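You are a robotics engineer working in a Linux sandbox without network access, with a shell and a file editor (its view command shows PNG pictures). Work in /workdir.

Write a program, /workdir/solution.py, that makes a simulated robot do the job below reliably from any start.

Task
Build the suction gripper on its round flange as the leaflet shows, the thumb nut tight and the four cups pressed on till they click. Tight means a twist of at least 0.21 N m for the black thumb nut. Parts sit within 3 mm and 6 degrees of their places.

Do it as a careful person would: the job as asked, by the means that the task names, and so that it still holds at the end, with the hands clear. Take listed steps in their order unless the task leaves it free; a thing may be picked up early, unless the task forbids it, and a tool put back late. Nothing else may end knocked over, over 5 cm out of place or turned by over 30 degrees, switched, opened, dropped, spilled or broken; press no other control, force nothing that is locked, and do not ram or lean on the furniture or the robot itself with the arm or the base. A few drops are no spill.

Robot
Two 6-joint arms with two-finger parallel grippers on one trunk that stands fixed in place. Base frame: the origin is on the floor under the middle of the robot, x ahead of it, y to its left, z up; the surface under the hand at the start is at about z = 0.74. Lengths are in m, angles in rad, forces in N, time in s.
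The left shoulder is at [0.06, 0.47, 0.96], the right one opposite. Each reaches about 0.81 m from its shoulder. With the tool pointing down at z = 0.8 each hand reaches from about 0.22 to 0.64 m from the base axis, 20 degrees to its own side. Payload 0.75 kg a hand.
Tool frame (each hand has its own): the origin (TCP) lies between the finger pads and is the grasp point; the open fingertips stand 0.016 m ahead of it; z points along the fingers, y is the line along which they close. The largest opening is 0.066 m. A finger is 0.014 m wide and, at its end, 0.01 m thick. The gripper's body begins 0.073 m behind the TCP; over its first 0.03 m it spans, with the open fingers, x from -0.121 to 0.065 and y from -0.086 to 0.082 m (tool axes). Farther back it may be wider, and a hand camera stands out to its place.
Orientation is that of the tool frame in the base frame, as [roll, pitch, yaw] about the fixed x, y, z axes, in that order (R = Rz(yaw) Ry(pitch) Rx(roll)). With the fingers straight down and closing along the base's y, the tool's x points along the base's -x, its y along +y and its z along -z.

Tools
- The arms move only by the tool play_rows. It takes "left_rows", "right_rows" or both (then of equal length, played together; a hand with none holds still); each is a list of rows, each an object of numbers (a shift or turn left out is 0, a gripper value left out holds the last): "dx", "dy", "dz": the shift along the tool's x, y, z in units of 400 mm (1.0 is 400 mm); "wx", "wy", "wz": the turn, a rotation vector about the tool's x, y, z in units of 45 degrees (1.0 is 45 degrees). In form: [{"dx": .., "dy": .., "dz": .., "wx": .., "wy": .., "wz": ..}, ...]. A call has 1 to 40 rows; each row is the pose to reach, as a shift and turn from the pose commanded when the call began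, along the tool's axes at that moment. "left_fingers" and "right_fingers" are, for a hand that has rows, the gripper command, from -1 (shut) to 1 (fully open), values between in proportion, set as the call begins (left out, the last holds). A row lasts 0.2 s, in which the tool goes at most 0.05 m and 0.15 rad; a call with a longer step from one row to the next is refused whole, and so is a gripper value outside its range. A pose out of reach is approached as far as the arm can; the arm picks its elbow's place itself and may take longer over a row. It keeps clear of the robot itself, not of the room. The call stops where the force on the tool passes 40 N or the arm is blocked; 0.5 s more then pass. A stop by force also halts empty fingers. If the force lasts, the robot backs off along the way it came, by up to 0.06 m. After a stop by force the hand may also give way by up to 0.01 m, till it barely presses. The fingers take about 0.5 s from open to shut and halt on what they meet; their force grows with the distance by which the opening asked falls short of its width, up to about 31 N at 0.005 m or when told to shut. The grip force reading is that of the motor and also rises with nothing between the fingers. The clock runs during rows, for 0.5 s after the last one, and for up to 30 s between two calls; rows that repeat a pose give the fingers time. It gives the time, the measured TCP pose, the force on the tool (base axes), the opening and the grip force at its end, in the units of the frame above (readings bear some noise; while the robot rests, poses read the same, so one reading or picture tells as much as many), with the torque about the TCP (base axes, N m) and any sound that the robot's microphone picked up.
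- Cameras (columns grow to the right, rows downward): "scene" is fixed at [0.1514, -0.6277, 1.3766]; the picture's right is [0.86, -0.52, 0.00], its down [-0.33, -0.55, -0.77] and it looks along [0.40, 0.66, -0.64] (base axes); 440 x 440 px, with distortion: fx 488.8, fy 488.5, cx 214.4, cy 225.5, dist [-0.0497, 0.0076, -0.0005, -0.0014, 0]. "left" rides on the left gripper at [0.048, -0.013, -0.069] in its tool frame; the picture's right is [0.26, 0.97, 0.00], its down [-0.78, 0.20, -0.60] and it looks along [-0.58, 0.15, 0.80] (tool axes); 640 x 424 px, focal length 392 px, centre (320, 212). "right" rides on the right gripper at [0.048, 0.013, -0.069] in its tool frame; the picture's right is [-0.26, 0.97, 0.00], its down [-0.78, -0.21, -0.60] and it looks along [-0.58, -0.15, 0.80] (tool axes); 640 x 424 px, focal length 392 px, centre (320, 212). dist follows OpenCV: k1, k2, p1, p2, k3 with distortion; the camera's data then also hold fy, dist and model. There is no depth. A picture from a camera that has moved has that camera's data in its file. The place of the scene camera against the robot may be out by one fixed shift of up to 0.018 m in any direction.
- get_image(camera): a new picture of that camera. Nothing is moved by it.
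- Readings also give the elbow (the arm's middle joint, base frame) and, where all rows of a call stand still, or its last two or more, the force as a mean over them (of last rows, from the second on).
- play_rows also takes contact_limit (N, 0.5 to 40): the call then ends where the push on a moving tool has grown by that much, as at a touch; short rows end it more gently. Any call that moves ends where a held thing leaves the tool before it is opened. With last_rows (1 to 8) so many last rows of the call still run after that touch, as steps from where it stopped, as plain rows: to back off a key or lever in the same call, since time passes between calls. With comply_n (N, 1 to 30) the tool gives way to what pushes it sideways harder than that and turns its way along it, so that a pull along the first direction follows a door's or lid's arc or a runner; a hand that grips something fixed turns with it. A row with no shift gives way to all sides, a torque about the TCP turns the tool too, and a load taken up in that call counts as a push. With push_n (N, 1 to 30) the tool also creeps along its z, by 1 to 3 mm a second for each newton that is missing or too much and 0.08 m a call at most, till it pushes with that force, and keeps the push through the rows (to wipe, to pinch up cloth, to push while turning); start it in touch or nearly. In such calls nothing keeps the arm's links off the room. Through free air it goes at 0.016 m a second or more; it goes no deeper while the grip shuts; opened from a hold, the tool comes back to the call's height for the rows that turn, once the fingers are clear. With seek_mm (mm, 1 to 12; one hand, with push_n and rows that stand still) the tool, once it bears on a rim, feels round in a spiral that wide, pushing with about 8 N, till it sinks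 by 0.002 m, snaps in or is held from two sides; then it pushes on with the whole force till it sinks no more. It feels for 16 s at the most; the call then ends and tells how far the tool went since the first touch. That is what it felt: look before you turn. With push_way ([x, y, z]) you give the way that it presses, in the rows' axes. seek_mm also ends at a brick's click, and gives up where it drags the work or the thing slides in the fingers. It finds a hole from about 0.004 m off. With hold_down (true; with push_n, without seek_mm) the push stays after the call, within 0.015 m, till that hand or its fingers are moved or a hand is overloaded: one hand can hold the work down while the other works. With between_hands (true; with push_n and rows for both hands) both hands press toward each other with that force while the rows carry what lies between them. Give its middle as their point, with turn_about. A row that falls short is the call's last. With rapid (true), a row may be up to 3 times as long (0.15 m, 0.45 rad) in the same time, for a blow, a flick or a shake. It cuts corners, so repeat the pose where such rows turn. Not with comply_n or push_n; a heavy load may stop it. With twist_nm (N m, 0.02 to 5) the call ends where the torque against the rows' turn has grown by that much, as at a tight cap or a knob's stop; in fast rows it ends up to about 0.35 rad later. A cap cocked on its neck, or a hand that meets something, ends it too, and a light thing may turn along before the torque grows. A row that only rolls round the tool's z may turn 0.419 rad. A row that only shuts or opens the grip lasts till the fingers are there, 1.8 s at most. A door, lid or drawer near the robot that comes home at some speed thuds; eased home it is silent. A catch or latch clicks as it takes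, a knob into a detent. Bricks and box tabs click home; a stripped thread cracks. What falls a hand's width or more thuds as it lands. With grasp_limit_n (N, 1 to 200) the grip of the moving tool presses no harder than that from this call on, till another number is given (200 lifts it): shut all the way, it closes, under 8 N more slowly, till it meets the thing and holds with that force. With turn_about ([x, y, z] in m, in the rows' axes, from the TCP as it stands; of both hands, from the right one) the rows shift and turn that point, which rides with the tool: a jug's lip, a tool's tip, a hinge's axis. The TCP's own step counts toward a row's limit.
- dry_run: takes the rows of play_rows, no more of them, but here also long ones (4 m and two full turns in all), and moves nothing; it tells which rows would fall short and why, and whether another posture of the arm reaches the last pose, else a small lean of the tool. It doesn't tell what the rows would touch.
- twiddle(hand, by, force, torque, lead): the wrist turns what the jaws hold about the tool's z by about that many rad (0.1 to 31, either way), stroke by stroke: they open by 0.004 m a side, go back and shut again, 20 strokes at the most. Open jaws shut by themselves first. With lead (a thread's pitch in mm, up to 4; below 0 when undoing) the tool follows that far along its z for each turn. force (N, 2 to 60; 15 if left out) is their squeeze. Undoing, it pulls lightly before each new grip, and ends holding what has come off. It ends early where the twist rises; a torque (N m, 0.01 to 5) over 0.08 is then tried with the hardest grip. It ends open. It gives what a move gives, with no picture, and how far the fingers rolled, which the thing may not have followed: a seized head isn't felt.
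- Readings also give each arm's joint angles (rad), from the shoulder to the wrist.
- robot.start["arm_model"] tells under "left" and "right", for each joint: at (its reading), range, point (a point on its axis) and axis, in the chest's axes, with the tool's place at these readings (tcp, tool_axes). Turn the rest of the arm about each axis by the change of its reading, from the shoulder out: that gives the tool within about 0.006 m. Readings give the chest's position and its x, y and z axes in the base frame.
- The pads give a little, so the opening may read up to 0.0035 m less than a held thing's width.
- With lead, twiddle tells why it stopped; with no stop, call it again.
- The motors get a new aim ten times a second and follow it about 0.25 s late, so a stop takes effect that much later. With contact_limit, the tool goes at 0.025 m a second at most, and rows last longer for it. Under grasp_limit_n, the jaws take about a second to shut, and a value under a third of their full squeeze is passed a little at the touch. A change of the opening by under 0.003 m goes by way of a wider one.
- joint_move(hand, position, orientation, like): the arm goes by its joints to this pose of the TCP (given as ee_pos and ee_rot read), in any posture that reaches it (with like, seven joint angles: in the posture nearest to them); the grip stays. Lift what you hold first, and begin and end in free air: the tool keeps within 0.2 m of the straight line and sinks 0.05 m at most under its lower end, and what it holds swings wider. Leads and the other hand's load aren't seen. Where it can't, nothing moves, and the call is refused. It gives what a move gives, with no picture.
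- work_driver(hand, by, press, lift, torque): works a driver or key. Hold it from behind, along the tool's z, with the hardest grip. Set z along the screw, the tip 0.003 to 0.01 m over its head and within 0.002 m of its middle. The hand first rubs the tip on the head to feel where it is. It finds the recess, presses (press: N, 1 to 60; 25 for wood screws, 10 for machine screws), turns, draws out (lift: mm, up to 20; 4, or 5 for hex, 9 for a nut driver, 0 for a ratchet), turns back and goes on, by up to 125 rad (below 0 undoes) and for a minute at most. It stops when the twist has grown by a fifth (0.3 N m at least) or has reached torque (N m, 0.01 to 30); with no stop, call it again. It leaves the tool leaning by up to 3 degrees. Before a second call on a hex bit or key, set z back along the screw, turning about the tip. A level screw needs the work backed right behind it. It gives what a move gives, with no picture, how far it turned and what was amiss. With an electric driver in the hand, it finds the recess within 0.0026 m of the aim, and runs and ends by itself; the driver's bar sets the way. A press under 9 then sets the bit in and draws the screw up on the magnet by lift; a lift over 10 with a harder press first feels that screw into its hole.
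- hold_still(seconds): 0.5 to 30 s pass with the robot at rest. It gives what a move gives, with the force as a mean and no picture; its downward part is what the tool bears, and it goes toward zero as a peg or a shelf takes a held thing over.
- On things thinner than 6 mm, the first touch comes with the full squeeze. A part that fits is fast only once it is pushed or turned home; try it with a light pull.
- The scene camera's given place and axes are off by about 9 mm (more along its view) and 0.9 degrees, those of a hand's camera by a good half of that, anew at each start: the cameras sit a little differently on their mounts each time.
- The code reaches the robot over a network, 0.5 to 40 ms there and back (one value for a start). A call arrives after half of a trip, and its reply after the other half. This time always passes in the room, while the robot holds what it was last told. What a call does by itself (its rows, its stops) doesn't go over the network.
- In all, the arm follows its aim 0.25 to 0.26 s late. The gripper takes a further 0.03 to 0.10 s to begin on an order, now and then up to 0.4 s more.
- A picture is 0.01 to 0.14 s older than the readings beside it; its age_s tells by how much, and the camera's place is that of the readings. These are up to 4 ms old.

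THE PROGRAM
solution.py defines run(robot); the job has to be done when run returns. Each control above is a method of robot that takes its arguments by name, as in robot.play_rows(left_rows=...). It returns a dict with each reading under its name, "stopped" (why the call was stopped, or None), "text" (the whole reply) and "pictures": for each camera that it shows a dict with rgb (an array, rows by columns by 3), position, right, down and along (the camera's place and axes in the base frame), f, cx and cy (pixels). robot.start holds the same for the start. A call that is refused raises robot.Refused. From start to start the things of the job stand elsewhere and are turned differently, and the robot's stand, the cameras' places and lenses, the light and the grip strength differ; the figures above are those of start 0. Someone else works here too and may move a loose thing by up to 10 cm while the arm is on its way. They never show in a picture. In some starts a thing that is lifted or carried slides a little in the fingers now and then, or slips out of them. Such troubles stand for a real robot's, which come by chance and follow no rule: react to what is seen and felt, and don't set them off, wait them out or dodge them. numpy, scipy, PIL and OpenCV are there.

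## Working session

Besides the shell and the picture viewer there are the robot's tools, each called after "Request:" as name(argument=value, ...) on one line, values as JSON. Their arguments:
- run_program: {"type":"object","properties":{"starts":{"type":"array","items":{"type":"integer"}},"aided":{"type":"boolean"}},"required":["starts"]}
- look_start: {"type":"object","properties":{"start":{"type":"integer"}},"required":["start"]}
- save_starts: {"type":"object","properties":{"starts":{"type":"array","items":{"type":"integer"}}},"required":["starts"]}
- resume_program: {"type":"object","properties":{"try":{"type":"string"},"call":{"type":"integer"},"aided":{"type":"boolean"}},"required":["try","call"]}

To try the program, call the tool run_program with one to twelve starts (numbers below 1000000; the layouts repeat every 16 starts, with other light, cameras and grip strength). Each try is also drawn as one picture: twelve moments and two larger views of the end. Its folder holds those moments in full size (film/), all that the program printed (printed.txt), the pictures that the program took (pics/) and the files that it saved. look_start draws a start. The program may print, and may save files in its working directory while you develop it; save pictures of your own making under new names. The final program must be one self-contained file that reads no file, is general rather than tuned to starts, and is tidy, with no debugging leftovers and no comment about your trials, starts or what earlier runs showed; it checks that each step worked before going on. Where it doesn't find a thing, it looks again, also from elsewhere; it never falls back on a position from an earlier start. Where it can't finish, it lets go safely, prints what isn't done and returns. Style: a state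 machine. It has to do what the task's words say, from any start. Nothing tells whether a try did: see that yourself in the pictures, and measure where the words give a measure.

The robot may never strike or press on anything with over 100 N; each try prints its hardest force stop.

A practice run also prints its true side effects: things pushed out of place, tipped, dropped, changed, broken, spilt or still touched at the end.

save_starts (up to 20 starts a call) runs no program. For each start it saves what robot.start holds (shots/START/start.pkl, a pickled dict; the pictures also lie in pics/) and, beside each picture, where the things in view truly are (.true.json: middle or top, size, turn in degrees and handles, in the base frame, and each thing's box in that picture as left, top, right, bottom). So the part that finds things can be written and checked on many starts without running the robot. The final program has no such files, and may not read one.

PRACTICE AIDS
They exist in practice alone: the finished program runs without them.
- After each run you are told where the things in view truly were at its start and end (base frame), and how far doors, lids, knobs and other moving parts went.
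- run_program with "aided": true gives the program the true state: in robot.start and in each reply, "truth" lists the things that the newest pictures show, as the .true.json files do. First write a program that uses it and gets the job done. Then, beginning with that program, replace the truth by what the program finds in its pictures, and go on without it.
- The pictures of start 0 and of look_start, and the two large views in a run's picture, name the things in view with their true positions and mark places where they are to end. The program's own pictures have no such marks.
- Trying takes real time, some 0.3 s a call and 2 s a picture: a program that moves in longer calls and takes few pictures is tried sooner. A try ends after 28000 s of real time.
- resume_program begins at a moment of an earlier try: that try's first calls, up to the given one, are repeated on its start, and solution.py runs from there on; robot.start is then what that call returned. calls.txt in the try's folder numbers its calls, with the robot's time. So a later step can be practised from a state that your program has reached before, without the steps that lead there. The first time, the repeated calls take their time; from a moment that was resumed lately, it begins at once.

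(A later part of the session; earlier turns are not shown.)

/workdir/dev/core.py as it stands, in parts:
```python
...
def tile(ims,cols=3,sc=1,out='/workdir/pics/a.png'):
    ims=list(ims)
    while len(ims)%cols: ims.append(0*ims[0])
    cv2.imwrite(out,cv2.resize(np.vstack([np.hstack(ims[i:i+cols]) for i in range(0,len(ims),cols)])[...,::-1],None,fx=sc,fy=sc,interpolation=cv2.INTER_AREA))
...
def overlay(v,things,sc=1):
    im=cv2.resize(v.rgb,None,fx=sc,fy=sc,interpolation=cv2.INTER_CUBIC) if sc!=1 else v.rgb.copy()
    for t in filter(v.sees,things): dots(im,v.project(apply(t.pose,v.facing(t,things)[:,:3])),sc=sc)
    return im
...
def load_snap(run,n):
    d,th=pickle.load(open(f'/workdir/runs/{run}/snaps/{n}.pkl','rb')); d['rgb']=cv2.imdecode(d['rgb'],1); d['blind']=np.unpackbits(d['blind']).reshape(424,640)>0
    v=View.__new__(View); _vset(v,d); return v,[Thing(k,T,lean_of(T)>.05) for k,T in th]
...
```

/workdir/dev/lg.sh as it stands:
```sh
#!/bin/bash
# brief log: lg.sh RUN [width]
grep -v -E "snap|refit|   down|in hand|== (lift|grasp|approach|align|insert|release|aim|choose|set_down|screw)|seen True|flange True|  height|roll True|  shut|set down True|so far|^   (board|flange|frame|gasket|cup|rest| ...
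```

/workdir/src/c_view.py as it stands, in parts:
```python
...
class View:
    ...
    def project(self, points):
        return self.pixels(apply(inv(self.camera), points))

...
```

```bash
cd /workdir/dev; ./lg.sh 021_start37 110 | grep -v "push 3" | head -40;  grep -A14 "errand . nut" ../runs/021_start37/log.txt | head -32 | cut -c1-150; echo; ./lg.sh 021_start43 110 | grep -v "push 3"| head -50
```

```text
== survey 0 t 0
 errand r flange (517,-56) cost 9.1 take 2.2 lean 22 open 16 slant 22 -> (([315., 10.]), 0.0)
 flight stopped : the arm was blocked F [ 2.5 1.8 -4.2] w40.0
 flight stopped : the arm was blocked F [-5.2 -4.3 -5.8] w39.9
 errand r pin (368,-60) cost 0.3 take 0.2 lean 0 open 16 slant 0 -> seat
 CHECK pin 0.12
 errand r pin (255,-38) cost 0.6 take 0.2 lean 7 open 16 slant 7 -> seat
 CHECK pin -0.12
 errand l gasket (321,199) cost 0.3 take 0.2 lean 0 open 16 slant 0 -> seat
 SEEK short 32.3 [-0.3 -7.3 32.3] F [-0.9 2.3 -0.1] w33.2 went: [-0.00, -0.00, -0.00]
 CHECK gasket 1.45
 errand l frame (537,145) cost 3.4 take 2.9 lean 14 open 15 slant 14 -> seat
 CHECK frame 1.57
 errand r washer (393,-412) cost 0.6 take 0.2 lean 0 open 16 slant 0 -> seat
 SEEK short 1.3 [ 1.8 -5.6 1.3] F [-1.9 2.7 12.1] w22.5 went: [0.00, -0.00, -0.00]
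 CHECK washer 0.62
 errand l nut (406,2) cost 2.9 take 2.5 lean 14 open 16 slant 14 -> seat
 seen False [0. 0. 0.] sup 0.26
== find 211 t 367
 found nut [406.7 2.6 747.5] lean 0
 errand l nut (406,2) cost 2.8 take 2.4 lean 14 open 16 slant 14 -> seat
 seen False [0. 0. 0.] sup 0.26
== find 220 t 390
 found nut [406.9 2.8 747.5] lean 0
 errand l nut (406,2) cost 2.2 take 1.7 lean 15 open 16 slant 14 -> seat
 seen False [0. 0. 0.] sup 0.26
== find 231 t 415
 found nut [406.8 2.6 747.5] lean 0
 errand l nut (406,2) cost 2.7 take 2.2 lean 14 open 16 slant 14 -> seat
 seen False [0. 0. 0.] sup 0.24
== find 240 t 440
 found nut [406.8 2.6 747.4] lean 0
 errand l nut (406,2) cost 2.8 take 2.3 lean 15 open 16 slant 14 -> seat
 seen False [0. 0. 0.] sup 0.23
== find 249 t 464
 found nut [406.8 2.7 747.5] lean 0
 errand l nut (406,2) cost 3.3 take 2.9 lean 14 open 16 slant 14 -> seat
 seen False [0. 0. 0.] sup 0.25
== find 258 t 488
 found nut [406.8 2.4 747.5] lean 0
  errand l nut    (406,2) cost 2.9 take 2.5 lean 14 open 16 slant 14 -> seat
== approach 208 t 352
  seen False [0. 0. 0.] sup 0.26
     [snap 43]
== find 211 t 367
   found nut [406.7   2.6 747.5] lean 0
     [snap 44]
     [snap 45]
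     [snap 46]
== choose 218 t 384
     [snap job 7]
  errand l nut    (406,2) cost 2.8 take 2.4 lean 14 open 16 slant 14 -> seat
== approach 218 t 384
  seen False [0. 0. 0.] sup 0.26
     [snap 47]
== find 220 t 390
   found nut [406.9   2.8 747.5] lean 0
     [snap 48]
     [snap 49]
     [snap 50]
== choose 227 t 407
     [snap job 8]
  errand l nut    (406,2) cost 2.2 take 1.7 lean 15 open 16 slant 14 -> seat
== approach 227 t 407
  seen True [-0.3  0.2  0. ] sup 0.31
     [snap 51]
  seen False [0. 0. 0.] sup 0.26
     [snap 52]
== find 231 t 415
   found nut [406.8   2.6 747.5] lean 0
     [snap 53]
     [snap 54]

== survey 0 t 0
 errand l flange (232,49) cost 6.1 take 0.1 lean 0 open 15 slant 0 -> (([275., 10.]), 0.0)
 errand r pin (276,-78) cost 0.1 take 0.1 lean 0 open 16 slant 0 -> seat
 CHECK pin 0.63
 errand r pin (447,-13) cost 2.0 take 1.5 lean 14 open 16 slant 14 -> seat
 SEEK short 13.6 [ 1.9 3.6 13.6] F [-2.6 -4.4 7.3] w6.6 went: [-0.00, -0.00, -0.00]
 CHECK pin 0.40
 errand l gasket (262,209) cost 13.6 take 4.0 lean 0 open 0 slant 0 -> shove (([271., 210.]), 0.0)
== shove 131 t 267
 shove [ 0.8 -0.6 0.7] F [-1.9 2.9 -0.2] w0.0
 shove [-1.1 0.3 0.8] F [-2. 2.5 0.9] w0.0
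 shove [1. 0.2 0.6] F [-2.5 2.4 1.7] w0.0
 shove [ 0.9 -0.9 -0.7] F [-1.9 2.9 0.6] w0.0
== find 141 t 280
 found gasket [290. 209.5 742.2] lean 0
 errand l gasket (289,209) cost 0.9 take 0.8 lean 7 open 16 slant 7 -> seat
 SEEK short 14.2 [ 2. 1. 14.2] F [-0.6 1.5 -0.3] w33.1 went: [0.00, 0.00, -0.01] | : it sank and bears again, 
 CHECK gasket 0.06
 errand l frame (401,174) cost 0.2 take 0.1 lean 0 open 15 slant 0 -> seat
 CHECK frame 1.21
 errand r washer (444,-366) cost 0.2 take 0.1 lean 0 open 16 slant 0 -> seat
 SEEK short 0.0 [-0.9 -3.4 0. ] F [-1.6 0. 2.6] w22.1 went: [0.00, -0.00, -0.00]
 CHECK washer 1.12
 errand r nut (551,-106) cost 2.6 take 1.5 lean 22 open 16 slant 22 -> seat
 SEEK short 8.9 [14.8 2.4 8.9] F [-1.9 -0.5 8.4] w30.9 went: [0.00, 0.00, -0.00]
 flange False [0. 0. 0. 0.] sup -0.04
 regained [ -3.09 -14.99 -0.13 0.00] sup 0.55
 CHECK nut inf
 CHECK again nut inf
== find 286 t 532
 found nut [281.6 135.3 747.3] lean 0
 errand l nut (281,135) cost 0.2 take 0.1 lean 0 open 16 slant 0 -> seat
 CHECK nut 0.42
 errand none
 errand none
 errand none
 errand none
 errand none
 errand none
 errand none
 errand none
 errand none
 errand none
 errand none
 roll False q5 -0.04 z 817.2 F [-5.6 6.6 -0.3] w30.7 : the torque grew by the amount asked
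== tighten 3232 t 6411
 flange False [0. 0. 0. 0.] sup 0.10
 regained [-1.04 1.22 -0.05 2.51] sup 0.60
 errand none
 roll False q5 -1.38 z 819.9 F [-5.3 -6.5 0.8] w29.7 : the torque grew by the amount asked
```

```bash
cd /workdir/dev; export OMP_NUM_THREADS=1 OPENBLAS_NUM_THREADS=1; grep -A45 "CHECK nut 0.42" ../runs/021_start43/log.txt | cut -c1-140; grep -B4 -A3 "CHECK pin -0.05" ../runs/021_start49/log.txt | cut -c1-150; grep -B4 -A3 "CHECK pin 0.14" ../runs/021_start41/log.txt | cut -c1-150; grep -A12 "errand l flange" ../runs/021_start41/log.txt | head -5
```

```text
  CHECK nut 0.42483382340742537
     [snap 70]
== choose 320 t 594
     [snap job 9]
  errand none
== screw 320 t 594
  flange True [ 0.622 -0.027  0.075  0.005] sup 0.68
    down 10 [-0.4  0.5 -2.9] fz 1.3
    down 3 [-0.6 -0.5 -0.2] fz 0.6
    down 0 [ 0.5 -0.6  0.3] fz 0.7
  shut [-0.8 -0.8 -0. ] F [1.3 0.1 0.6] M [0.01 0.01 0.03] w 30.2 g 33
   roll True q5 -1.36 z 824.1 F [-1.6 -1.5  1.1] M [ 0.09 -0.06  0.03] w 30.2 g 33 
   roll True q5 -0.01 z 823.8 F [1.3 1.8 5.6] M [-0.06 -0.02  0.01] w 30.2 g 33 
   roll True q5 1.34 z 823.9 F [1.6 1.2 7.4] M [-0.07  0.04  0.06] w 30.2 g 33 
   roll True q5 2.69 z 823.9 F [-0.8 -1.1  4.2] M [ 0.11 -0.01  0.04] w 30.2 g 33 
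== screw 337 t 632
  flange True [ 0.942 -0.052 -0.025 -0.014] sup 0.66
    down 10 [-1.   0.5  1.9] fz 1.2
    down 3 [ 1.6 -1.   1.4] fz 0.7
    down 0 [-0.7  0.1  0.8] fz 2.7
  shut [-1.2  0.5 -0.3] F [-0.4  0.3  0.6] M [-0.02 -0.02 -0.01] w 30.4 g 33
   roll True q5 -1.36 z 823.9 F [1.5 3.7 6. ] M [-0.17  0.07  0.04] w 30.4 g 33 
   roll True q5 -0.00 z 823.9 F [ 1.2 -0.1 12.2] M [-0.16  0.18  0.08] w 30.4 g 33 
   roll True q5 1.35 z 823.1 F [ 0.1 -3.5  7.9] M [-0.02 -0.05  0.04] w 30.4 g 33 
   roll True q5 2.70 z 823.0 F [0.7 0.1 8.9] M [-0.14  0.04  0.04] w 30.3 g 33 
== screw 353 t 663
  flange True [-0.367  0.287 -0.03  -0.01 ] sup 0.67
    down 10 [0.5 1.1 2.3] fz 1.5
    down 3 [ 0.3  1.  -0.3] fz 1.4
    down 0 [0.  0.4 0.1] fz 1.6
  shut [-0.3  0.1 -0.1] F [1.4 1.9 3.4] M [-0.08  0.08  0.  ] w 30.7 g 33
   roll True q5 -1.35 z 823.9 F [-0.9  0.9  6.9] M [-0.07 -0.01  0.05] w 30.7 g 33 
   roll True q5 -0.01 z 824.1 F [0.9 0.1 7.8] M [-0.21  0.03  0.01] w 30.7 g 33 
   roll True q5 1.34 z 824.0 F [ 0.6 -2.6  3.1] M [ 0.05 -0.13  0.03] w 30.7 g 34 
   roll True q5 2.69 z 823.8 F [0.9 0.4 5.9] M [-0.12  0.07  0.01] w 30.7 g 33 
== screw 369 t 695
  flange True [ 0.104  0.498  0.028 -0.012] sup 0.65
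    down 10 [-0.2  1.   2.1] fz 2.0
    down 3 [-0.8  0.5 -0.5] fz 0.4
    down 0 [-0.5  0.6 -2.1] fz 0.6
  shut [-1.   1.1 -2.6] F [2.4 3.4 6.4] M [-0.2   0.05 -0.02] w 30.9 g 33
   roll True q5 -1.35 z 821.3 F [-0.3 -0.7  9.7] M [-0.21  0.1   0.04] w 30.9 g 32 
   roll True q5 -0.01 z 821.5 F [2.8 4.1 5.5] M [-0.17 -0.02  0.07] w 30.9 g 33 
   roll True q5 1.35 z 821.6 F [ 0.2 -2.   1.1] M [ 0.12 -0.11  0.03] w 30.9 g 32 
   roll True q5 2.69 z 821.2 F [-0.5 -3.5  6.9] M [-0.05  0.04  0.03] w 30.9 g 32 
== screw 385 t 727
== release 149 t 311
  flange True [-9.874 -3.789 -0.016 -0.083] sup 0.51
    refit [0. 0. 2.] 0.60 0.52
    height [ 0.026 -0.083 -0.054  0.002  0.     0.   ] sup 0.60
  CHECK pin -0.05443081890268786
     [snap 27]
== choose 154 t 316
     [snap job 3]
== release 158 t 345
  flange True [ 6.268  1.542 -0.018  0.003] sup 0.76
    refit [0. 0. 2.] 0.61 0.56
    height [ 0.051 -0.004  0.145 -0.     0.    -0.   ] sup 0.61
  CHECK pin 0.14495589618570648
     [snap 29]
== choose 163 t 349
     [snap job 4]
  errand l flange (392,-49) cost 10.3 take 2.4 lean 22 open 16 slant 22 -> (array([445., 170.]), 0.0)
== approach 31 t 71
  seen True [-0.1  0.3 -0.2] sup 0.86
     [snap 0]
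  seen True [-0.3 -0.1 -0.1] sup 0.84
```

```bash
cd /workdir/dev; ./lg.sh 021_start35 120 | grep -v "push 3" | head -90
```

```text
== survey 0 t 0
 errand l flange (399,3) cost 9.8 take 1.7 lean 15 open 16 slant 14 -> (([365., 40.]), 0.0)
== recover 44 t 118
 slipped F [-1.3 0.4 0.9] w7.2
== put_back 44 t 118
 set down False [0. 0. 0.] sup 0.15
== find 52 t 126
 found flange [391.4 -3. 777. ] lean 0
 errand r flange (391,-2) cost 9.9 take 1.0 lean 15 open 16 slant 14 -> (([355., 30.]), 0.0)
 seen False [0. 0. 0.] sup 0.03
== find 62 t 154
 found flange [439.2 -40.9 777. ] lean 0
 errand r flange (439,-40) cost 10.1 take 0.9 lean 15 open 16 slant 14 -> (([355., 30.]), 0.0)
 errand r pin (378,-101) cost 0.5 take 0.2 lean 7 open 16 slant 7 -> seat
 SEEK short -0.3 [ 2.6 0.2 -0.3] F [-0.5 -0.8 2.7] w7.0 went: [0.00, 0.00, -0.01] | : it sank and bears again, or is hel
 CHECK pin 0.08
 errand r pin (586,-246) cost 2.4 take 0.7 lean 14 open 16 slant 14 -> seat
 seen False [0. 0. 0.] sup 0.38
== find 124 t 245
 found pin [349.2 7. 782.6] lean 0
 found pin [ 586.7 -246.5 755. ] lean 0
 errand r pin (586,-246) cost 2.4 take 0.8 lean 15 open 16 slant 14 -> seat
 SEEK short 0.3 [ 3.4 -0.2 0.3] F [-0.3 1.2 2.3] w7.0 went: [-0.00, -0.00, -0.01] | : it sank and bears again, or is hel
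 CHECK pin -0.05
 errand l gasket (333,147) cost 7.2 take 3.0 lean 22 open 16 slant 0 -> (([355., 250.]), 0.0)
 errand l gasket (356,250) cost 0.3 take 0.2 lean 0 open 16 slant 0 -> seat
 CHECK gasket 0.41
 errand l frame (497,244) cost 0.3 take 0.2 lean 0 open 15 slant 0 -> seat
 SEEK short 1.4 [-1.5 -2.2 1.4] F [-0.1 1.8 1.5] w31.5 went: [-0.00, 0.00, -0.02] | : it sank and bears again, or is hel
 CHECK frame 0.25
 errand r washer (399,-243) cost 1.7 take 0.9 lean 14 open 16 slant 14 -> seat
== find 252 t 450
 found washer [ 399.2 -243.4 742.2] lean 0
 errand r washer (399,-243) cost 1.7 take 0.9 lean 14 open 16 slant 14 -> seat
== find 273 t 486
 found washer [ 395.7 -243.8 742.2] lean 0
 errand r washer (395,-243) cost 1.7 take 0.9 lean 14 open 16 slant 14 -> seat
== find 291 t 523
 found washer [ 395.6 -244. 742.2] lean 0
 errand r washer (395,-243) cost 1.7 take 0.9 lean 14 open 16 slant 14 -> seat
== find 307 t 549
 found washer [ 395.6 -243.8 742.2] lean 0
 errand r washer (395,-243) cost 1.6 take 0.9 lean 14 open 16 slant 14 -> seat
 CHECK washer 1.30
 errand r nut (529,-58) cost 2.9 take 1.8 lean 22 open 16 slant 22 -> seat
 SEEK short 7.1 [ 4.4 -0.7 7.1] F [-0.9 -2.1 2.2] w30.7 went: [0.00, 0.0, -0.00]
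 CHECK nut 2.93
 errand none
 roll False q5 -2.19 z 823.2 F [ 1.8 -1.5 1.6] w30.1 : the torque grew by the amount asked
== tighten 499 t 904
 pushed [ 1.4 1.2 -1.1] F [-3. 6.5 12.1] w30.5
 TIGHT 0.36 0.41
 errand r cup (334,-169) cost 0.0 take 0.0 lean 0 open 16 slant 0 -> seat
 SEEK short 0.5 [ 0.7 -1.8 0.5] F [-1.2 -0.5 3.4] w30.7 went: [-0.00, -0.00, -0.01] | : it sank and bears again, or is h
 push 7 short 0.5 [ 2. -1.9 0.5] F [-2.3 -1.7 8.7] w30.7 
 push 11 short 0.5 [ 3.6 -2.2 0.5] F [-1.2 -3.8 13.4] w30.7 
 push 15 short 0.5 [ 4.7 -2.6 0.5] F [-1.8 -3.3 17.5] w30.7 
 push 16 short 0.5 [ 4.9 -2.6 0.5] F [-1.8 -3.2 16.5] w30.7 
 push 16 short 0.5 [ 5.2 -2.7 0.5] F [-3.1 -4.9 17.1] w30.7 
 push 16 short 0.5 [ 5.4 -2.7 0.5] F [-1.8 -2.6 17.3] w30.7 
 CHECK cup 0.55
 errand l cup (434,114) cost 0.2 take 0.1 lean 0 open 16 slant 0 -> seat
 SEEK short -13.0 [ 13.9 5.6 -13. ] F [ 1.1 -1.1 5.3] w30.4 went: [0.00, 0.00, -0.02] | : it sank and bears again, or is
 push 7 short -13.4 [ 16.6 5.6 -13.4] F [-2.1 3. 7.7] w30.4 
 push 11 short -13.6 [ 20. 5.5 -13.6] F [-2.5 3.4 14. ] w30.4 
 push 15 short -13.3 [ 21.9 5.4 -13.3] F [-2.9 2.7 15.5] w30.4 
 push 16 short -13.7 [ 23.1 5.1 -13.7] F [-1.6 2.6 16.5] w30.4 
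 push 16 short -13.7 [ 23.9 5. -13.7] F [-1.3 2. 16.8] w30.4 
 push 16 short -13.6 [ 24.3 4.9 -13.6] F [-1. 1.2 17.2] w30.4 
 SEEK short 0.4 [ 4.7 -2.8 0.4] F [-1.9 1.8 -0.2] w30.4 went: [0.00, -0.00, -0.00] | : it sank and bears again, or is he
 push 7 short -0.7 [ 9.5 -1.9 -0.7] F [-0.7 3.3 10.6] w30.4 
 push 11 short -0.7 [ 9.7 -1.9 -0.7] F [-2.2 3.8 12.2] w30.4 
 push 15 short -1.3 [11.6 -2. -1.3] F [-1.4 3.6 18.1] w30.4 
 push 16 short -1.2 [11.7 -2.1 -1.2] F [-1.1 3.2 16.1] w30.4 
 push 16 short -1.2 [11.9 -2.1 -1.2] F [-1.7 3.4 18.4] w30.4 
 push 16 short -1.2 [12. -2.2 -1.2] F [-2.4 2.8 16.7] w30.4 
 SEEK short 1.6 [ 4.6 -2.5 1.6] F [-1.9 1.7 0.1] w30.3 went: [-0.00, -0.00, -0.00] | : it sank and bears again, or is he
 push 7 short 0.3 [ 9.4 -2. 0.3] F [-0.2 1.8 7.7] w30.3 
 push 11 short -0.1 [10.2 -1.8 -0.1] F [-0.8 2.7 15.7] w30.3 
 push 15 short -0.1 [10.4 -1.8 -0.1] F [-0.7 2.5 15.4] w30.3 
 push 16 short -0.2 [10.9 -2. -0.2] F [-1. 4.7 17.6] w30.3 
 push 16 short -0.2 [11. -2.1 -0.2] F [-2.8 4.9 15.2] w30.3 
 push 16 short -0.3 [11.5 -2.1 -0.3] F [-3.8 3.9 17.8] w30.3 
 push 7 short 5.7 [ 6.5 -1.5 5.7] F [ 0.9 -2.4 6.8] w30.3 
 push 11 short -4.0 [ 7.5 -4.6 -4. ] F [-2.6 -0.3 12.3] w30.3 
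 push 15 short -4.9 [ 8.7 -4.8 -4.9] F [-2.5 1.8 18.4] w30.3 
 push 16 short -4.9 [ 8.9 -4.9 -4.9] F [-2.5 1.4 16.7] w30.3 
 push 16 short -4.9 [ 8.9 -4.9 -4.9] F [-1.6 1.1 15.8] w30.3 
 push 16 short -4.9 [ 9.1 -4.9 -4.9] F [-2.5 2.1 17.6] w30.3 
 push 16 short -4.9 [ 9.2 -4.9 -4.9] F [-1.7 2.7 17.9] w30.3 
```

```bash
cd /workdir/dev; export OMP_NUM_THREADS=1 OPENBLAS_NUM_THREADS=1; python - <<'EOF'
from core import *
L=[('021_start49',26),('021_start49',27),('021_start41',29),('021_start37',43),('021_start37',51),('021_start43',70)]
ims=[]
for r,n in L:
    v,t=load_snap(r,n); ims.append(v.rgb)
tile(ims,3,.9)
EOF
grep -n -A28 "errand l flange (399,3)" ../runs/021_start35/log.txt | cut -c1-150; grep -n -A30 "errand r washer (399,-243)" ../runs/021_start35/log.txt | head -24| cut -c1-150;  grep -c heard ../runs/021_start35/replies.txt; grep -h -o "heard:[^|]*" ../runs/021_*/replies.txt | sort | uniq -c
```

```text
17:  errand l flange (399,3) cost 9.8 take 1.7 lean 15 open 16 slant 14 -> (array([365.,  40.]), 0.0)
18-== approach 31 t 71
19-  seen True [-0.2  0.2 -0. ] sup 0.82
20-     [snap 0]
21-  seen True [ 0.1  0.2 -0.1] sup 0.79
22-     [snap 1]
23-== grasp 37 t 110
24-    down 10 [-2.1  0.2 -3.1] fz 1.1
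25-    down 3 [ 0.5 -0.2 -1.5] fz 1.4
26-    down 0 [-0.3 -0.8  0.3] fz 0.3
27-  shut [-0.4 -0.9  0.1] F [ 1.4 -1.9  2.1] M [-0.08  0.07  0.  ] w 39.6 g 27
28-== lift 42 t 115
29-== recover 44 t 118
30-  slipped F [-1.3  0.4  0.9] M [-0.09 -0.04 -0.03] w 7.2 g 27
31-== put_back 44 t 118
32-== set_down 44 t 118
33-    refit [ 3.  0. 10.] -0.02 0.03
34-  in hand [ 0.187  0.004  0.721 -0.     0.006  0.001] w 7.2
35-     [snap 2]
36-  set down False [0. 0. 0.] sup 0.15
37-     [snap 3]
38-== find 52 t 126
39-   found flange [391.4  -3.  777. ] lean 0
40-     [snap 4]
41-     [snap 5]
42-     [snap 6]
43-== choose 60 t 148
44-     [snap job 1]
45-  errand r flange (391,-2) cost 9.9 take 1.0 lean 15 open 16 slant 14 -> (array([355.,  30.]), 0.0)
298:  errand r washer (399,-243) cost 1.7 take 0.9 lean 14 open 16 slant 14 -> seat
299-== approach 241 t 428
300-  seen True [0.  0.3 0.2] sup 0.84
301-     [snap 55]
302-  seen True [ 0.1 -0.   0.2] sup 0.84
303-     [snap 56]
304-== grasp 246 t 443
305-    down 10 [-1.4 -0.5 -1.2] fz 1.2
306-    down 3 [ 1.8 -0.9  3.8] fz 11.6
307-== find 252 t 450
308-   found washer [ 399.2 -243.4  742.2] lean 0
309-     [snap 57]
310-     [snap 58]
311-     [snap 59]
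312-== choose 259 t 467
313-     [snap job 10]
314:  errand r washer (399,-243) cost 1.7 take 0.9 lean 14 open 16 slant 14 -> seat
315-== approach 259 t 467
316-  seen True [0.  0.7 0.2] sup 0.84
317-     [snap 60]
318-  seen True [ 0.2 -0.3  0.2] sup 0.84
319-     [snap 61]
320-== grasp 263 t 474
321-    down 10 [ 0.6 -0.  -0.7] fz 1.3
5
     10 heard: snap
      4 heard: snap 
      2 heard: thud 
      1 heard: thud, thud 
```

View /workdir/pics/a.png

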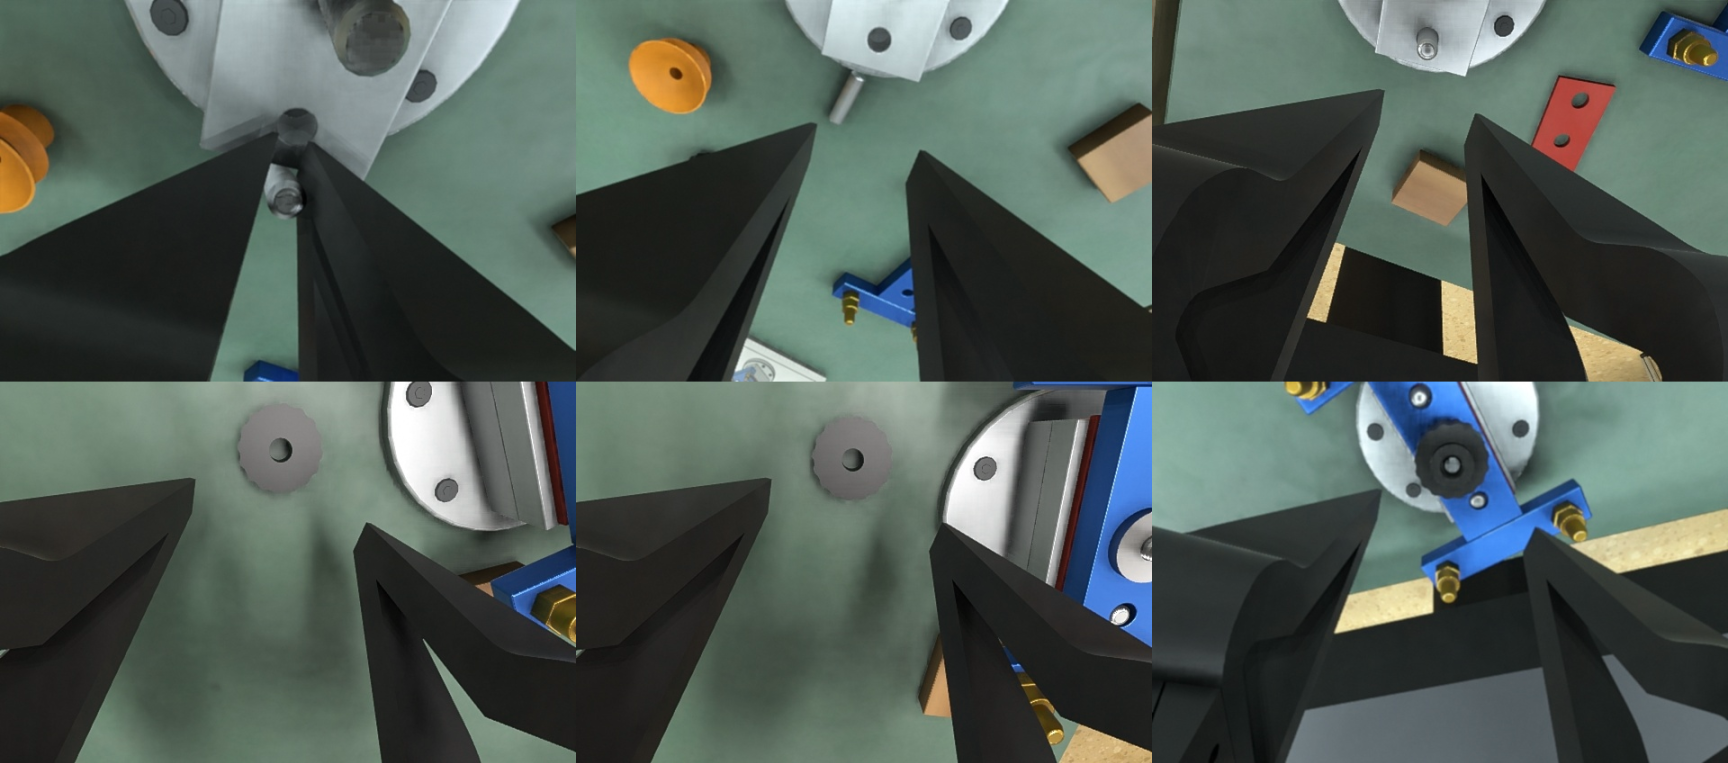

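```bash
cd /workdir/runs; grep -B22 "CHECK nut 0.42" 021_start43/log.txt | grep -E "down|push|in hand" | cut -c1-140; grep "roll" 021_start43/log.txt | awk '{print $6}' | awk 'NR%4==1{a=$1} NR%4==0{printf "%.1f ", $1-a}' | cut -c1-900; echo; grep -E "shut" 021_start43/log.txt | tail -170 | awk 'NR%12==0' | cut -c1-120;  echo; grep -B7 "heard: snap" 021_start35/replies.txt | cut -c1-260 | head -24
```

```text
  in hand [-0.347 -0.025 -0.614 -0.001 -0.062 -0.   ] w 30.9
  in hand [-0.372 -0.031 -0.091 -0.001 -0.046 -0.   ] w 30.9
    down 8 [-0.2 -1.  -0.6] fz 0.0
    down 4 [ 0.4  0.2 -0.6] fz 1.7
    down 1.5 [-0.6 -0.   0.1] fz 0.8
  push 3 short 1.8 [-0.4  0.5  1.8] F [ 1.1 -1.2  1.6] M [0.07 0.02 0.01] w 30.9 g 33 
  in hand [-0.08   0.015 -0.828 -0.002 -0.052 -0.   ] w 30.9
-0.2 -0.9 -0.1 -0.1 -0.1 0.0 -0.2 0.0 0.1 0.0 -0.2 -0.1 -0.3 -0.2 0.1 0.2 -0.2 0.1 0.2 -0.2 0.0 -0.1 0.0 0.2 -0.2 0.0 -0.1 -0.1 0.2 -0.1 -0.3 -0.1 0.0 -0.1 -0.1 -0.1 -0.4 -0.2 -0.2 -0.6 -0.3 -0.4 -0.1 0.3 -0.3 -0.1 0.0 0.4 -0.2 -0.2 0.3 -0.2 0.0 0.0 -0.4 -0.3 -0.4 -0.3 -0.4 -0.1 -0.2 0.0 -0.6 -0.8 -0.1 -0.5 0.0 -0.1 -0.1 -0.1 -0.5 -0.2 -0.4 -0.2 0.2 0.3 0.2 0.1 0.1 -0.1 0.0 0.1 -0.1 0.3 -0.1 0.0 0.2 -1.2 -0.1 -0.2 -0.1 -0.1 0.1 -0.2 0.1 -0.3 -0.1 0.0 -0.4 0.3 -0.3 0.2 0.2 -0.1 -0.1 -0.4 0.0 0.0 0.0 -0.2 -0.3 -0.2 0.1 -0.2 -0.1 -0.8 0.0 -0.1 -0.1 -0.4 -0.2 0.0 -0.2 0.0 0.0 0.0 0.1 0.1 -0.3 0.0 0.0 0.2 0.0 -0.2 -0.3 -0.4 -0.1 -0.4 -0.6 0.0 -0.1 -0.6 0.1 -0.4 -0.4 -0.5 -0.7 0.0 0.7 -0.1 -0.4 -0.2 0.2 -0.1 0.2 0.2 0.1 -0.1 0.0 -0.3 -0.1 0.5 0.2 0.1 0.2 -0.8 -0.8 -0.9 -0.2 -0.4 -0.5 0.0 -0.1 -0.2 -0.3 -0.1 0.3 -0.6 0.0 7.6 0.0 0.6 -2.5 2.4 -3.9 3.1 2.7 0.7 -3.4 -0.4 5.6 -7.3 0.7 -15.5 0.1 -0.

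  shut [ 1.2 -0.7 -2.6] F [-1.2 -0.6  0.2] M [ 0.06 -0.04 -0.02] w 30.6 g 33
  shut [1.5 0.1 1.1] F [ 0.9 -1.5  2.7] M [0.06 0.01 0.02] w 30.2 g 33
  shut [-0.   0.5  1.6] F [-0.1  0.1  1.5] M [0.11 0.09 0.04] w 30.6 g 33
  shut [-1.3  0.1 -1.1] F [-0.3  0.6  0.6] M [ 0.01 -0.03 -0.04] w 30.1 g 33
  shut [-0.1 -0.6  0.9] F [-3.8 -5.  -0.1] M [ 0.12 -0.05  0.03] w 30.9 g 33
  shut [ 0.9  0.4 -0.2] F [-0.3 -0.3  0.5] M [ 0.12  0.07 -0.01] w 30.0 g 32
  shut [-0.3  1.3  0.3] F [-2.   2.1  0. ] M [0.07 0.05 0.01] w 30.8 g 33
  shut [-1.5  0.7 -3. ] F [ 0.2 -0.8 -0.7] M [-0.02 -0.01  0.02] w 30.1 g 33
  shut [-0.5  0.1  0.2] F [ 0.7 -3.8  3. ] M [0.04 0.04 0.  ] w 31.1 g 33
  shut [-0.9 -0.4 -1.2] F [-3.3  5.  -0.1] M [-0.06 -0.02  0.03] w 30.0 g 33
  shut [-0.2  0.6  3.1] F [-5.2 -8.9  0.5] M [ 0.12 -0.07  0.02] w 30.2 g 33
  shut [0.4 0.3 1.7] F [-5.6  7.7  0.5] M [-0.02 -0.02  0.  ] w 30.3 g 33
  shut [ 0.8 -0.1  0.5] F [5.2 6.7 6.4] M [-0.16  0.09 -0.01] w 30.7 g 34
  shut [-7.6 -0.4 -6.4] F [-0.9 -0.7  1.3] M [ 0.03 -0.01  0.05] w 30.3 g 33

# 557 play_rows {'right_rows': 2}
   t: 1005.2 | left_ft_force: [-0.6, 1.0, 0.0] | left_gripper_width: 0.0659 | left_grip_force: 0.0 | right_ft_force: [-3.3, -5.0, -0.1] | right_gripper_width: 0.0307 | right_grip_force: 27.5 | right joints allow a turn about the tool's z of: [5.411, -0.698]
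# 558 play_rows {'right_rows': 2}
   t: 1006.1 | left_ft_force: [0.6, 0.5, -0.4] | left_gripper_width: 0.0659 | left_grip_force: 0.0 | right_ft_force: [2.2, 1.7, 3.4] | right_gripper_width: 0.0307 | right_grip_force: 27.0 | right joints allow a turn about the tool's z of: [5.411, -0.698]
# 559 play_rows {'right_rows': 8, 'push_n': 3, 'push_way': [-0.032664269308148, 0.0024399240739937547, 0.9994634021719245]}
   t: 1008.2 | left_ft_force: [0.0, -0.6, -0.3] | left_mean force: [0.2, 0.14, -0.01] | left_gripper_width: 0.0659 | left_grip_force: 0.0 | right_ft_force: [0.6, 0.5, 3.5] | right_mean force: [1.03, 1.3, 5.65] | right_gripper_width: 0.0307 | right_grip_force: 
# 560 play_rows {'right_rows': 5, 'push_n': 3, 'push_way': [-0.03277022581186395, 0.001440747858452249, 0.9994618734828498], 'seek_mm': 2}
   t: 1016.9 | left_ft_force: [-0.5, -0.5, -0.7] | left_mean force: [0.06, -0.17, -0.04] | left_gripper_width: 0.0659 | left_grip_force: 0.1 | right_ft_force: [-2.0, -1.5, 1.9] | right_mean force: [-1.19, -1.55, 4.24] | right_gripper_width: 0.0307 | right_grip
--
# 719 play_rows {'left_rows': 3}
   t: 1267.8 | left_ft_force: [-1.2, 0.7, 0.5] | left_gripper_width: 0.0307 | left_grip_force: 26.5 | right_ft_force: [-0.1, 0.3, 0.1] | right_gripper_width: 0.0469 | right_grip_force: 0.0 | left joints allow a turn about the tool's z of: [3.142, -2.793]
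# 720 play_rows {'left_rows': 2}
   t: 1268.7 | left_ft_force: [-0.3, -0.4, 1.5] | left_gripper_width: 0.0307 | left_grip_force: 27.2 | right_ft_force: [-0.2, 0.2, 0.1] | right_gripper_width: 0.0469 | right_grip_force: 0.0 | left joints allow a turn about the tool's z of: [3.142, -2.793]
# 721 play_rows {'left_rows': 2}
   t: 1269.6 | left_ft_force: [0.9, -1.3, 1.7] | left_gripper_width: 0.0307 | left_grip_force: 26.5 | right_ft_force: [-0.8, -0.7, 0.0] | right_gripper_width: 0.0469 | right_grip_force: 0.0 | left joints allow a turn about the tool's z of: [3.142, -2.793]
# 722 play_rows {'left_rows': 8, 'push_n': 3, 'push_way': [0.0054640762121530755, 0.001596381407060443, 0.9999837975875164]}
   t: 1271.7 | left_ft_force: [0.6, 1.3, 3.6] | left_mean force: [0.89, -0.33, 2.87] | left_gripper_width: 0.0307 | left_grip_force: 26.8 | right_ft_force: [0.0, -0.1, -0.1] | right_mean force: [0.04, 0.16, 0.1] | right_gripper_width: 0.0469 | right_grip_force
--
# 750 play_rows {'left_rows': 2}
   t: 1312.4 | left_ft_force: [0.2, 0.3, 1.4] | left_gripper_width: 0.0308 | left_grip_force: 27.0 | right_ft_force: [0.4, 0.7, 1.0] | right_gripper_width: 0.0469 | right_grip_force: 0.1 | left joints allow a turn about the tool's z of: [0.698, -5.236]
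# 751 play_rows {'left_rows': 2}
   t: 1313.3 | left_ft_force: [-1.8, 1.8, -0.7] | left_gripper_width: 0.0308 | left_grip_force: 27.1 | right_ft_force: [0.3, 0.7, 0.4] | right_gripper_width: 0.0469 | right_grip_force: 0.0 | left joints allow a turn about the tool's z of: [0.698, -5.236]
# 752 play_rows {'left_rows': 8, 'push_n': 3, 'push_way': [-0.13681918274986127, -0.0010415674215295515, 0.9905954907877212]}
   t: 1315.4 | left_ft_force: [-0.7, 0.9, 5.8] | left_mean force: [-0.36, 0.51, 3.44] | left_gripper_width: 0.0308 | left_grip_force: 27.2 | right_ft_force: [-0.4, 0.2, 0.4] | right_mean force: [0.27, 0.06, -0.07] | right_gripper_width: 0.0469 | right_grip_for
```

```bash
cd /workdir/runs; grep -B8 -A3 "blocked" 021_start41/replies.txt | cut -c1-330 | head -30; grep -h "blocked" 021_*/log.txt | grep -v "w 39\|w 40" | cut -c1-200 | head; grep -h -o "stopped in row [0-9]* ([a-z ]*): [^;|]*" 021_*/replies.txt | sed 's/.*: //' | sort | uniq -c
```

```text
# 41 play_rows {'left_rows': 5, 'left_fingers': -1.0}
   t: 113.7 | left_ft_force: [0.4, -0.3, 1.5] | left_mean force: [0.02, -0.54, 1.19] | left_gripper_width: 0.0396 | left_grip_force: 25.6 | right_ft_force: [-0.1, 0.4, 0.2] | right_mean force: [0.03, -0.01, 0.43] | right_gripper_width: 0.0661 | right_grip_force: 0.0 | left joints allow a turn about the tool's z of: [5.236, -0.69
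# 42 play_rows {'left_rows': 3}
   t: 114.8 | left_ft_force: [0.6, -1.7, -7.9] | left_gripper_width: 0.0396 | left_grip_force: 25.5 | right_ft_force: [1.0, 0.0, 0.0] | right_gripper_width: 0.0661 | right_grip_force: 0.1 | left joints allow a turn about the tool's z of: [5.236, -0.698]
# 43 play_rows {'left_rows': 3}
   t: 115.9 | left_ft_force: [7.2, -8.9, -10.4] | left_gripper_width: 0.0396 | left_grip_force: 25.5 | right_ft_force: [-0.2, 0.6, 0.9] | right_gripper_width: 0.0661 | right_grip_force: 0.0 | left joints allow a turn about the tool's z of: [5.236, -0.698]
# 44 get_image {'camera': 'left'}
# 45 play_rows {'left_rows': 29}
   t: 117.2 | left_ft_force: [2.3, -2.8, -3.7] | left_gripper_width: 0.0396 | left_grip_force: 24.9 | right_ft_force: [-0.2, -0.2, -0.4] | right_gripper_width: 0.0661 | right_grip_force: 0.0 | left joints allow a turn about the tool's z of: [5.236, -0.698] | stops so far: 1 | stopped in row 4 (left hand): the arm was blocked; th
# 46 play_rows {'left_rows': 30}
   t: 118.7 | left_ft_force: [1.9, -1.2, -4.0] | left_gripper_width: 0.0396 | left_grip_force: 24.8 | right_ft_force: [0.2, 0.4, -0.5] | right_gripper_width: 0.0661 | right_grip_force: 0.0 | left joints allow a turn about the tool's z of: [5.411, -0.698] | stops so far: 2 | stopped in row 5 (left hand): the arm was blocked; the 
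# 47 play_rows {'left_rows': 31}
   t: 120.6 | left_ft_force: [-4.6, 6.8, -3.3] | left_gripper_width: 0.0396 | left_grip_force: 24.8 | right_ft_force: [0.4, -0.4, 0.3] | right_gripper_width: 0.0661 | right_grip_force: 0.0 | left joints allow a turn about the tool's z of: [5.236, -0.698] | stops so far: 3 | stopped in row 7 (left hand): the arm was blocked; the 
# 48 get_image {'camera': 'left'}
# 49 play_rows {'left_rows': 27}
   t: 126.7 | left_ft_force: [4.4, -5.1, -6.4] | left_gripper_width: 0.0396 | left_grip_force: 24.9 | right_ft_force: [-1.3, 0.1, 0.7] | right_gripper_width: 0.0661 | right_grip_force: 0.0 | left joints allow a turn about the tool's z of: [2.793, -3.316] | stops so far: 3
     36 it sank and bears again, or is held from two sides
     17 the arm was blocked
      1 the force on the tool passed its limit at 46 N (the readings are from after the stop)
      1 the force on the tool passed its limit at 47 N (the readings are from after the stop)
      1 the force on the tool passed its limit at 52 N (the readings are from after the stop)
      1 the force on the tool passed its limit at 54 N (the readings are from after the stop)
      4 the held thing left the tool
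      7 the torque grew by the amount asked
```

```bash
cd /workdir/dev; export OMP_NUM_THREADS=1 OPENBLAS_NUM_THREADS=1; grep -E "snap [0-9]|nut" ../runs/021_start43/log.txt | tr '\n' ' ' | sed 's/ \+/ /g' | grep -o "errand r nut.*" | cut -c1-900; cat crop2.py; grep "heard: snap" ../runs/021_start35/replies.txt | sed 's/.*joints allow//' | cut -c1-400
```

```text
errand r nut (551,-106) cost 2.6 take 1.5 lean 22 open 16 slant 22 -> seat [snap 51] [snap 52] [snap 53] [snap 54] [snap 55] [snap 56] CHECK nut inf [snap 57] [snap 58] [snap 59] [snap 60] CHECK again nut inf found nut [281.6 135.3 747.3] lean 0 [snap 61] [snap 62] [snap 63] errand l nut (281,135) cost 0.2 take 0.1 lean 0 open 16 slant 0 -> seat [snap 64] [snap 65] [snap 66] [snap 67] [snap 68] [snap 69] CHECK nut 0.42483382340742537 [snap 70] 
from core import *
import sys
ims=[]
for k in sys.argv[2].split(','):
    v,t=load_snap(sys.argv[1],int(k)); im=overlay(v,t,2); ims.append(im[180:620,420:860])
tile(ims,int(sys.argv[3]),float(sys.argv[4]) if len(sys.argv)>4 else 1)
 a turn about the tool's z of: [5.411, -0.524] | the right tool went since the first touch: [0.0033, 0.0011, -0.011] | heard: snap | stopped in row 5 (right hand): it sank and bears again, or is held from two sides; the commanded pose is now the measured one
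 a turn about the tool's z of: [3.142, -2.793] | heard: snap
 a turn about the tool's z of: [0.698, -5.236] | the left tool went since the first touch: [0.0001, 0.001, -0.0093] | heard: snap | stopped in row 5 (left hand): it sank and bears again, or is held from two sides; the commanded pose is now the measured one
 a turn about the tool's z of: [3.84, -2.269] | heard: snap
```

```bash
cd /workdir/dev; export OMP_NUM_THREADS=1 OPENBLAS_NUM_THREADS=1; cat > zoom.py <<'EOF'
# zoom.py kind halfwidth RUN:n ... : crops round the thing of that kind
from core import *
import sys
kind,h=sys.argv[1],int(sys.argv[2]); ims=[]; ov=os.environ.get('O')
for a in sys.argv[3:]:
    r,ns=a.split(':')
    for n in ns.split(','):
        v,t=load_snap(r,int(n)); c=[x for x in t if x.kind==kind]; c=min(c,key=lambda x:norm(v.project(x.middle)-v.centre))
        u,w=np.clip(v.project(c.middle),h,v.size-h).astype(int); s=220/h
        im=overlay(v,t,s) if ov else cv2.resize(v.rgb,None,fx=s,fy=s,interpolation=cv2.INTER_CUBIC)
        im=im[int((w-h)*s):,int((u-h)*s):][:436,:436]; im=(255*(im/255)**.7).astype(np.uint8).copy(); cv2.putText(im,n,(4,20),0,.7,(255,255,0),2); ims.append(im)
tile(ims,4)
EOF
python zoom.py nut 70 021_start43:51,52,53,61,64,65,68,69
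```

```text
(no output)
```

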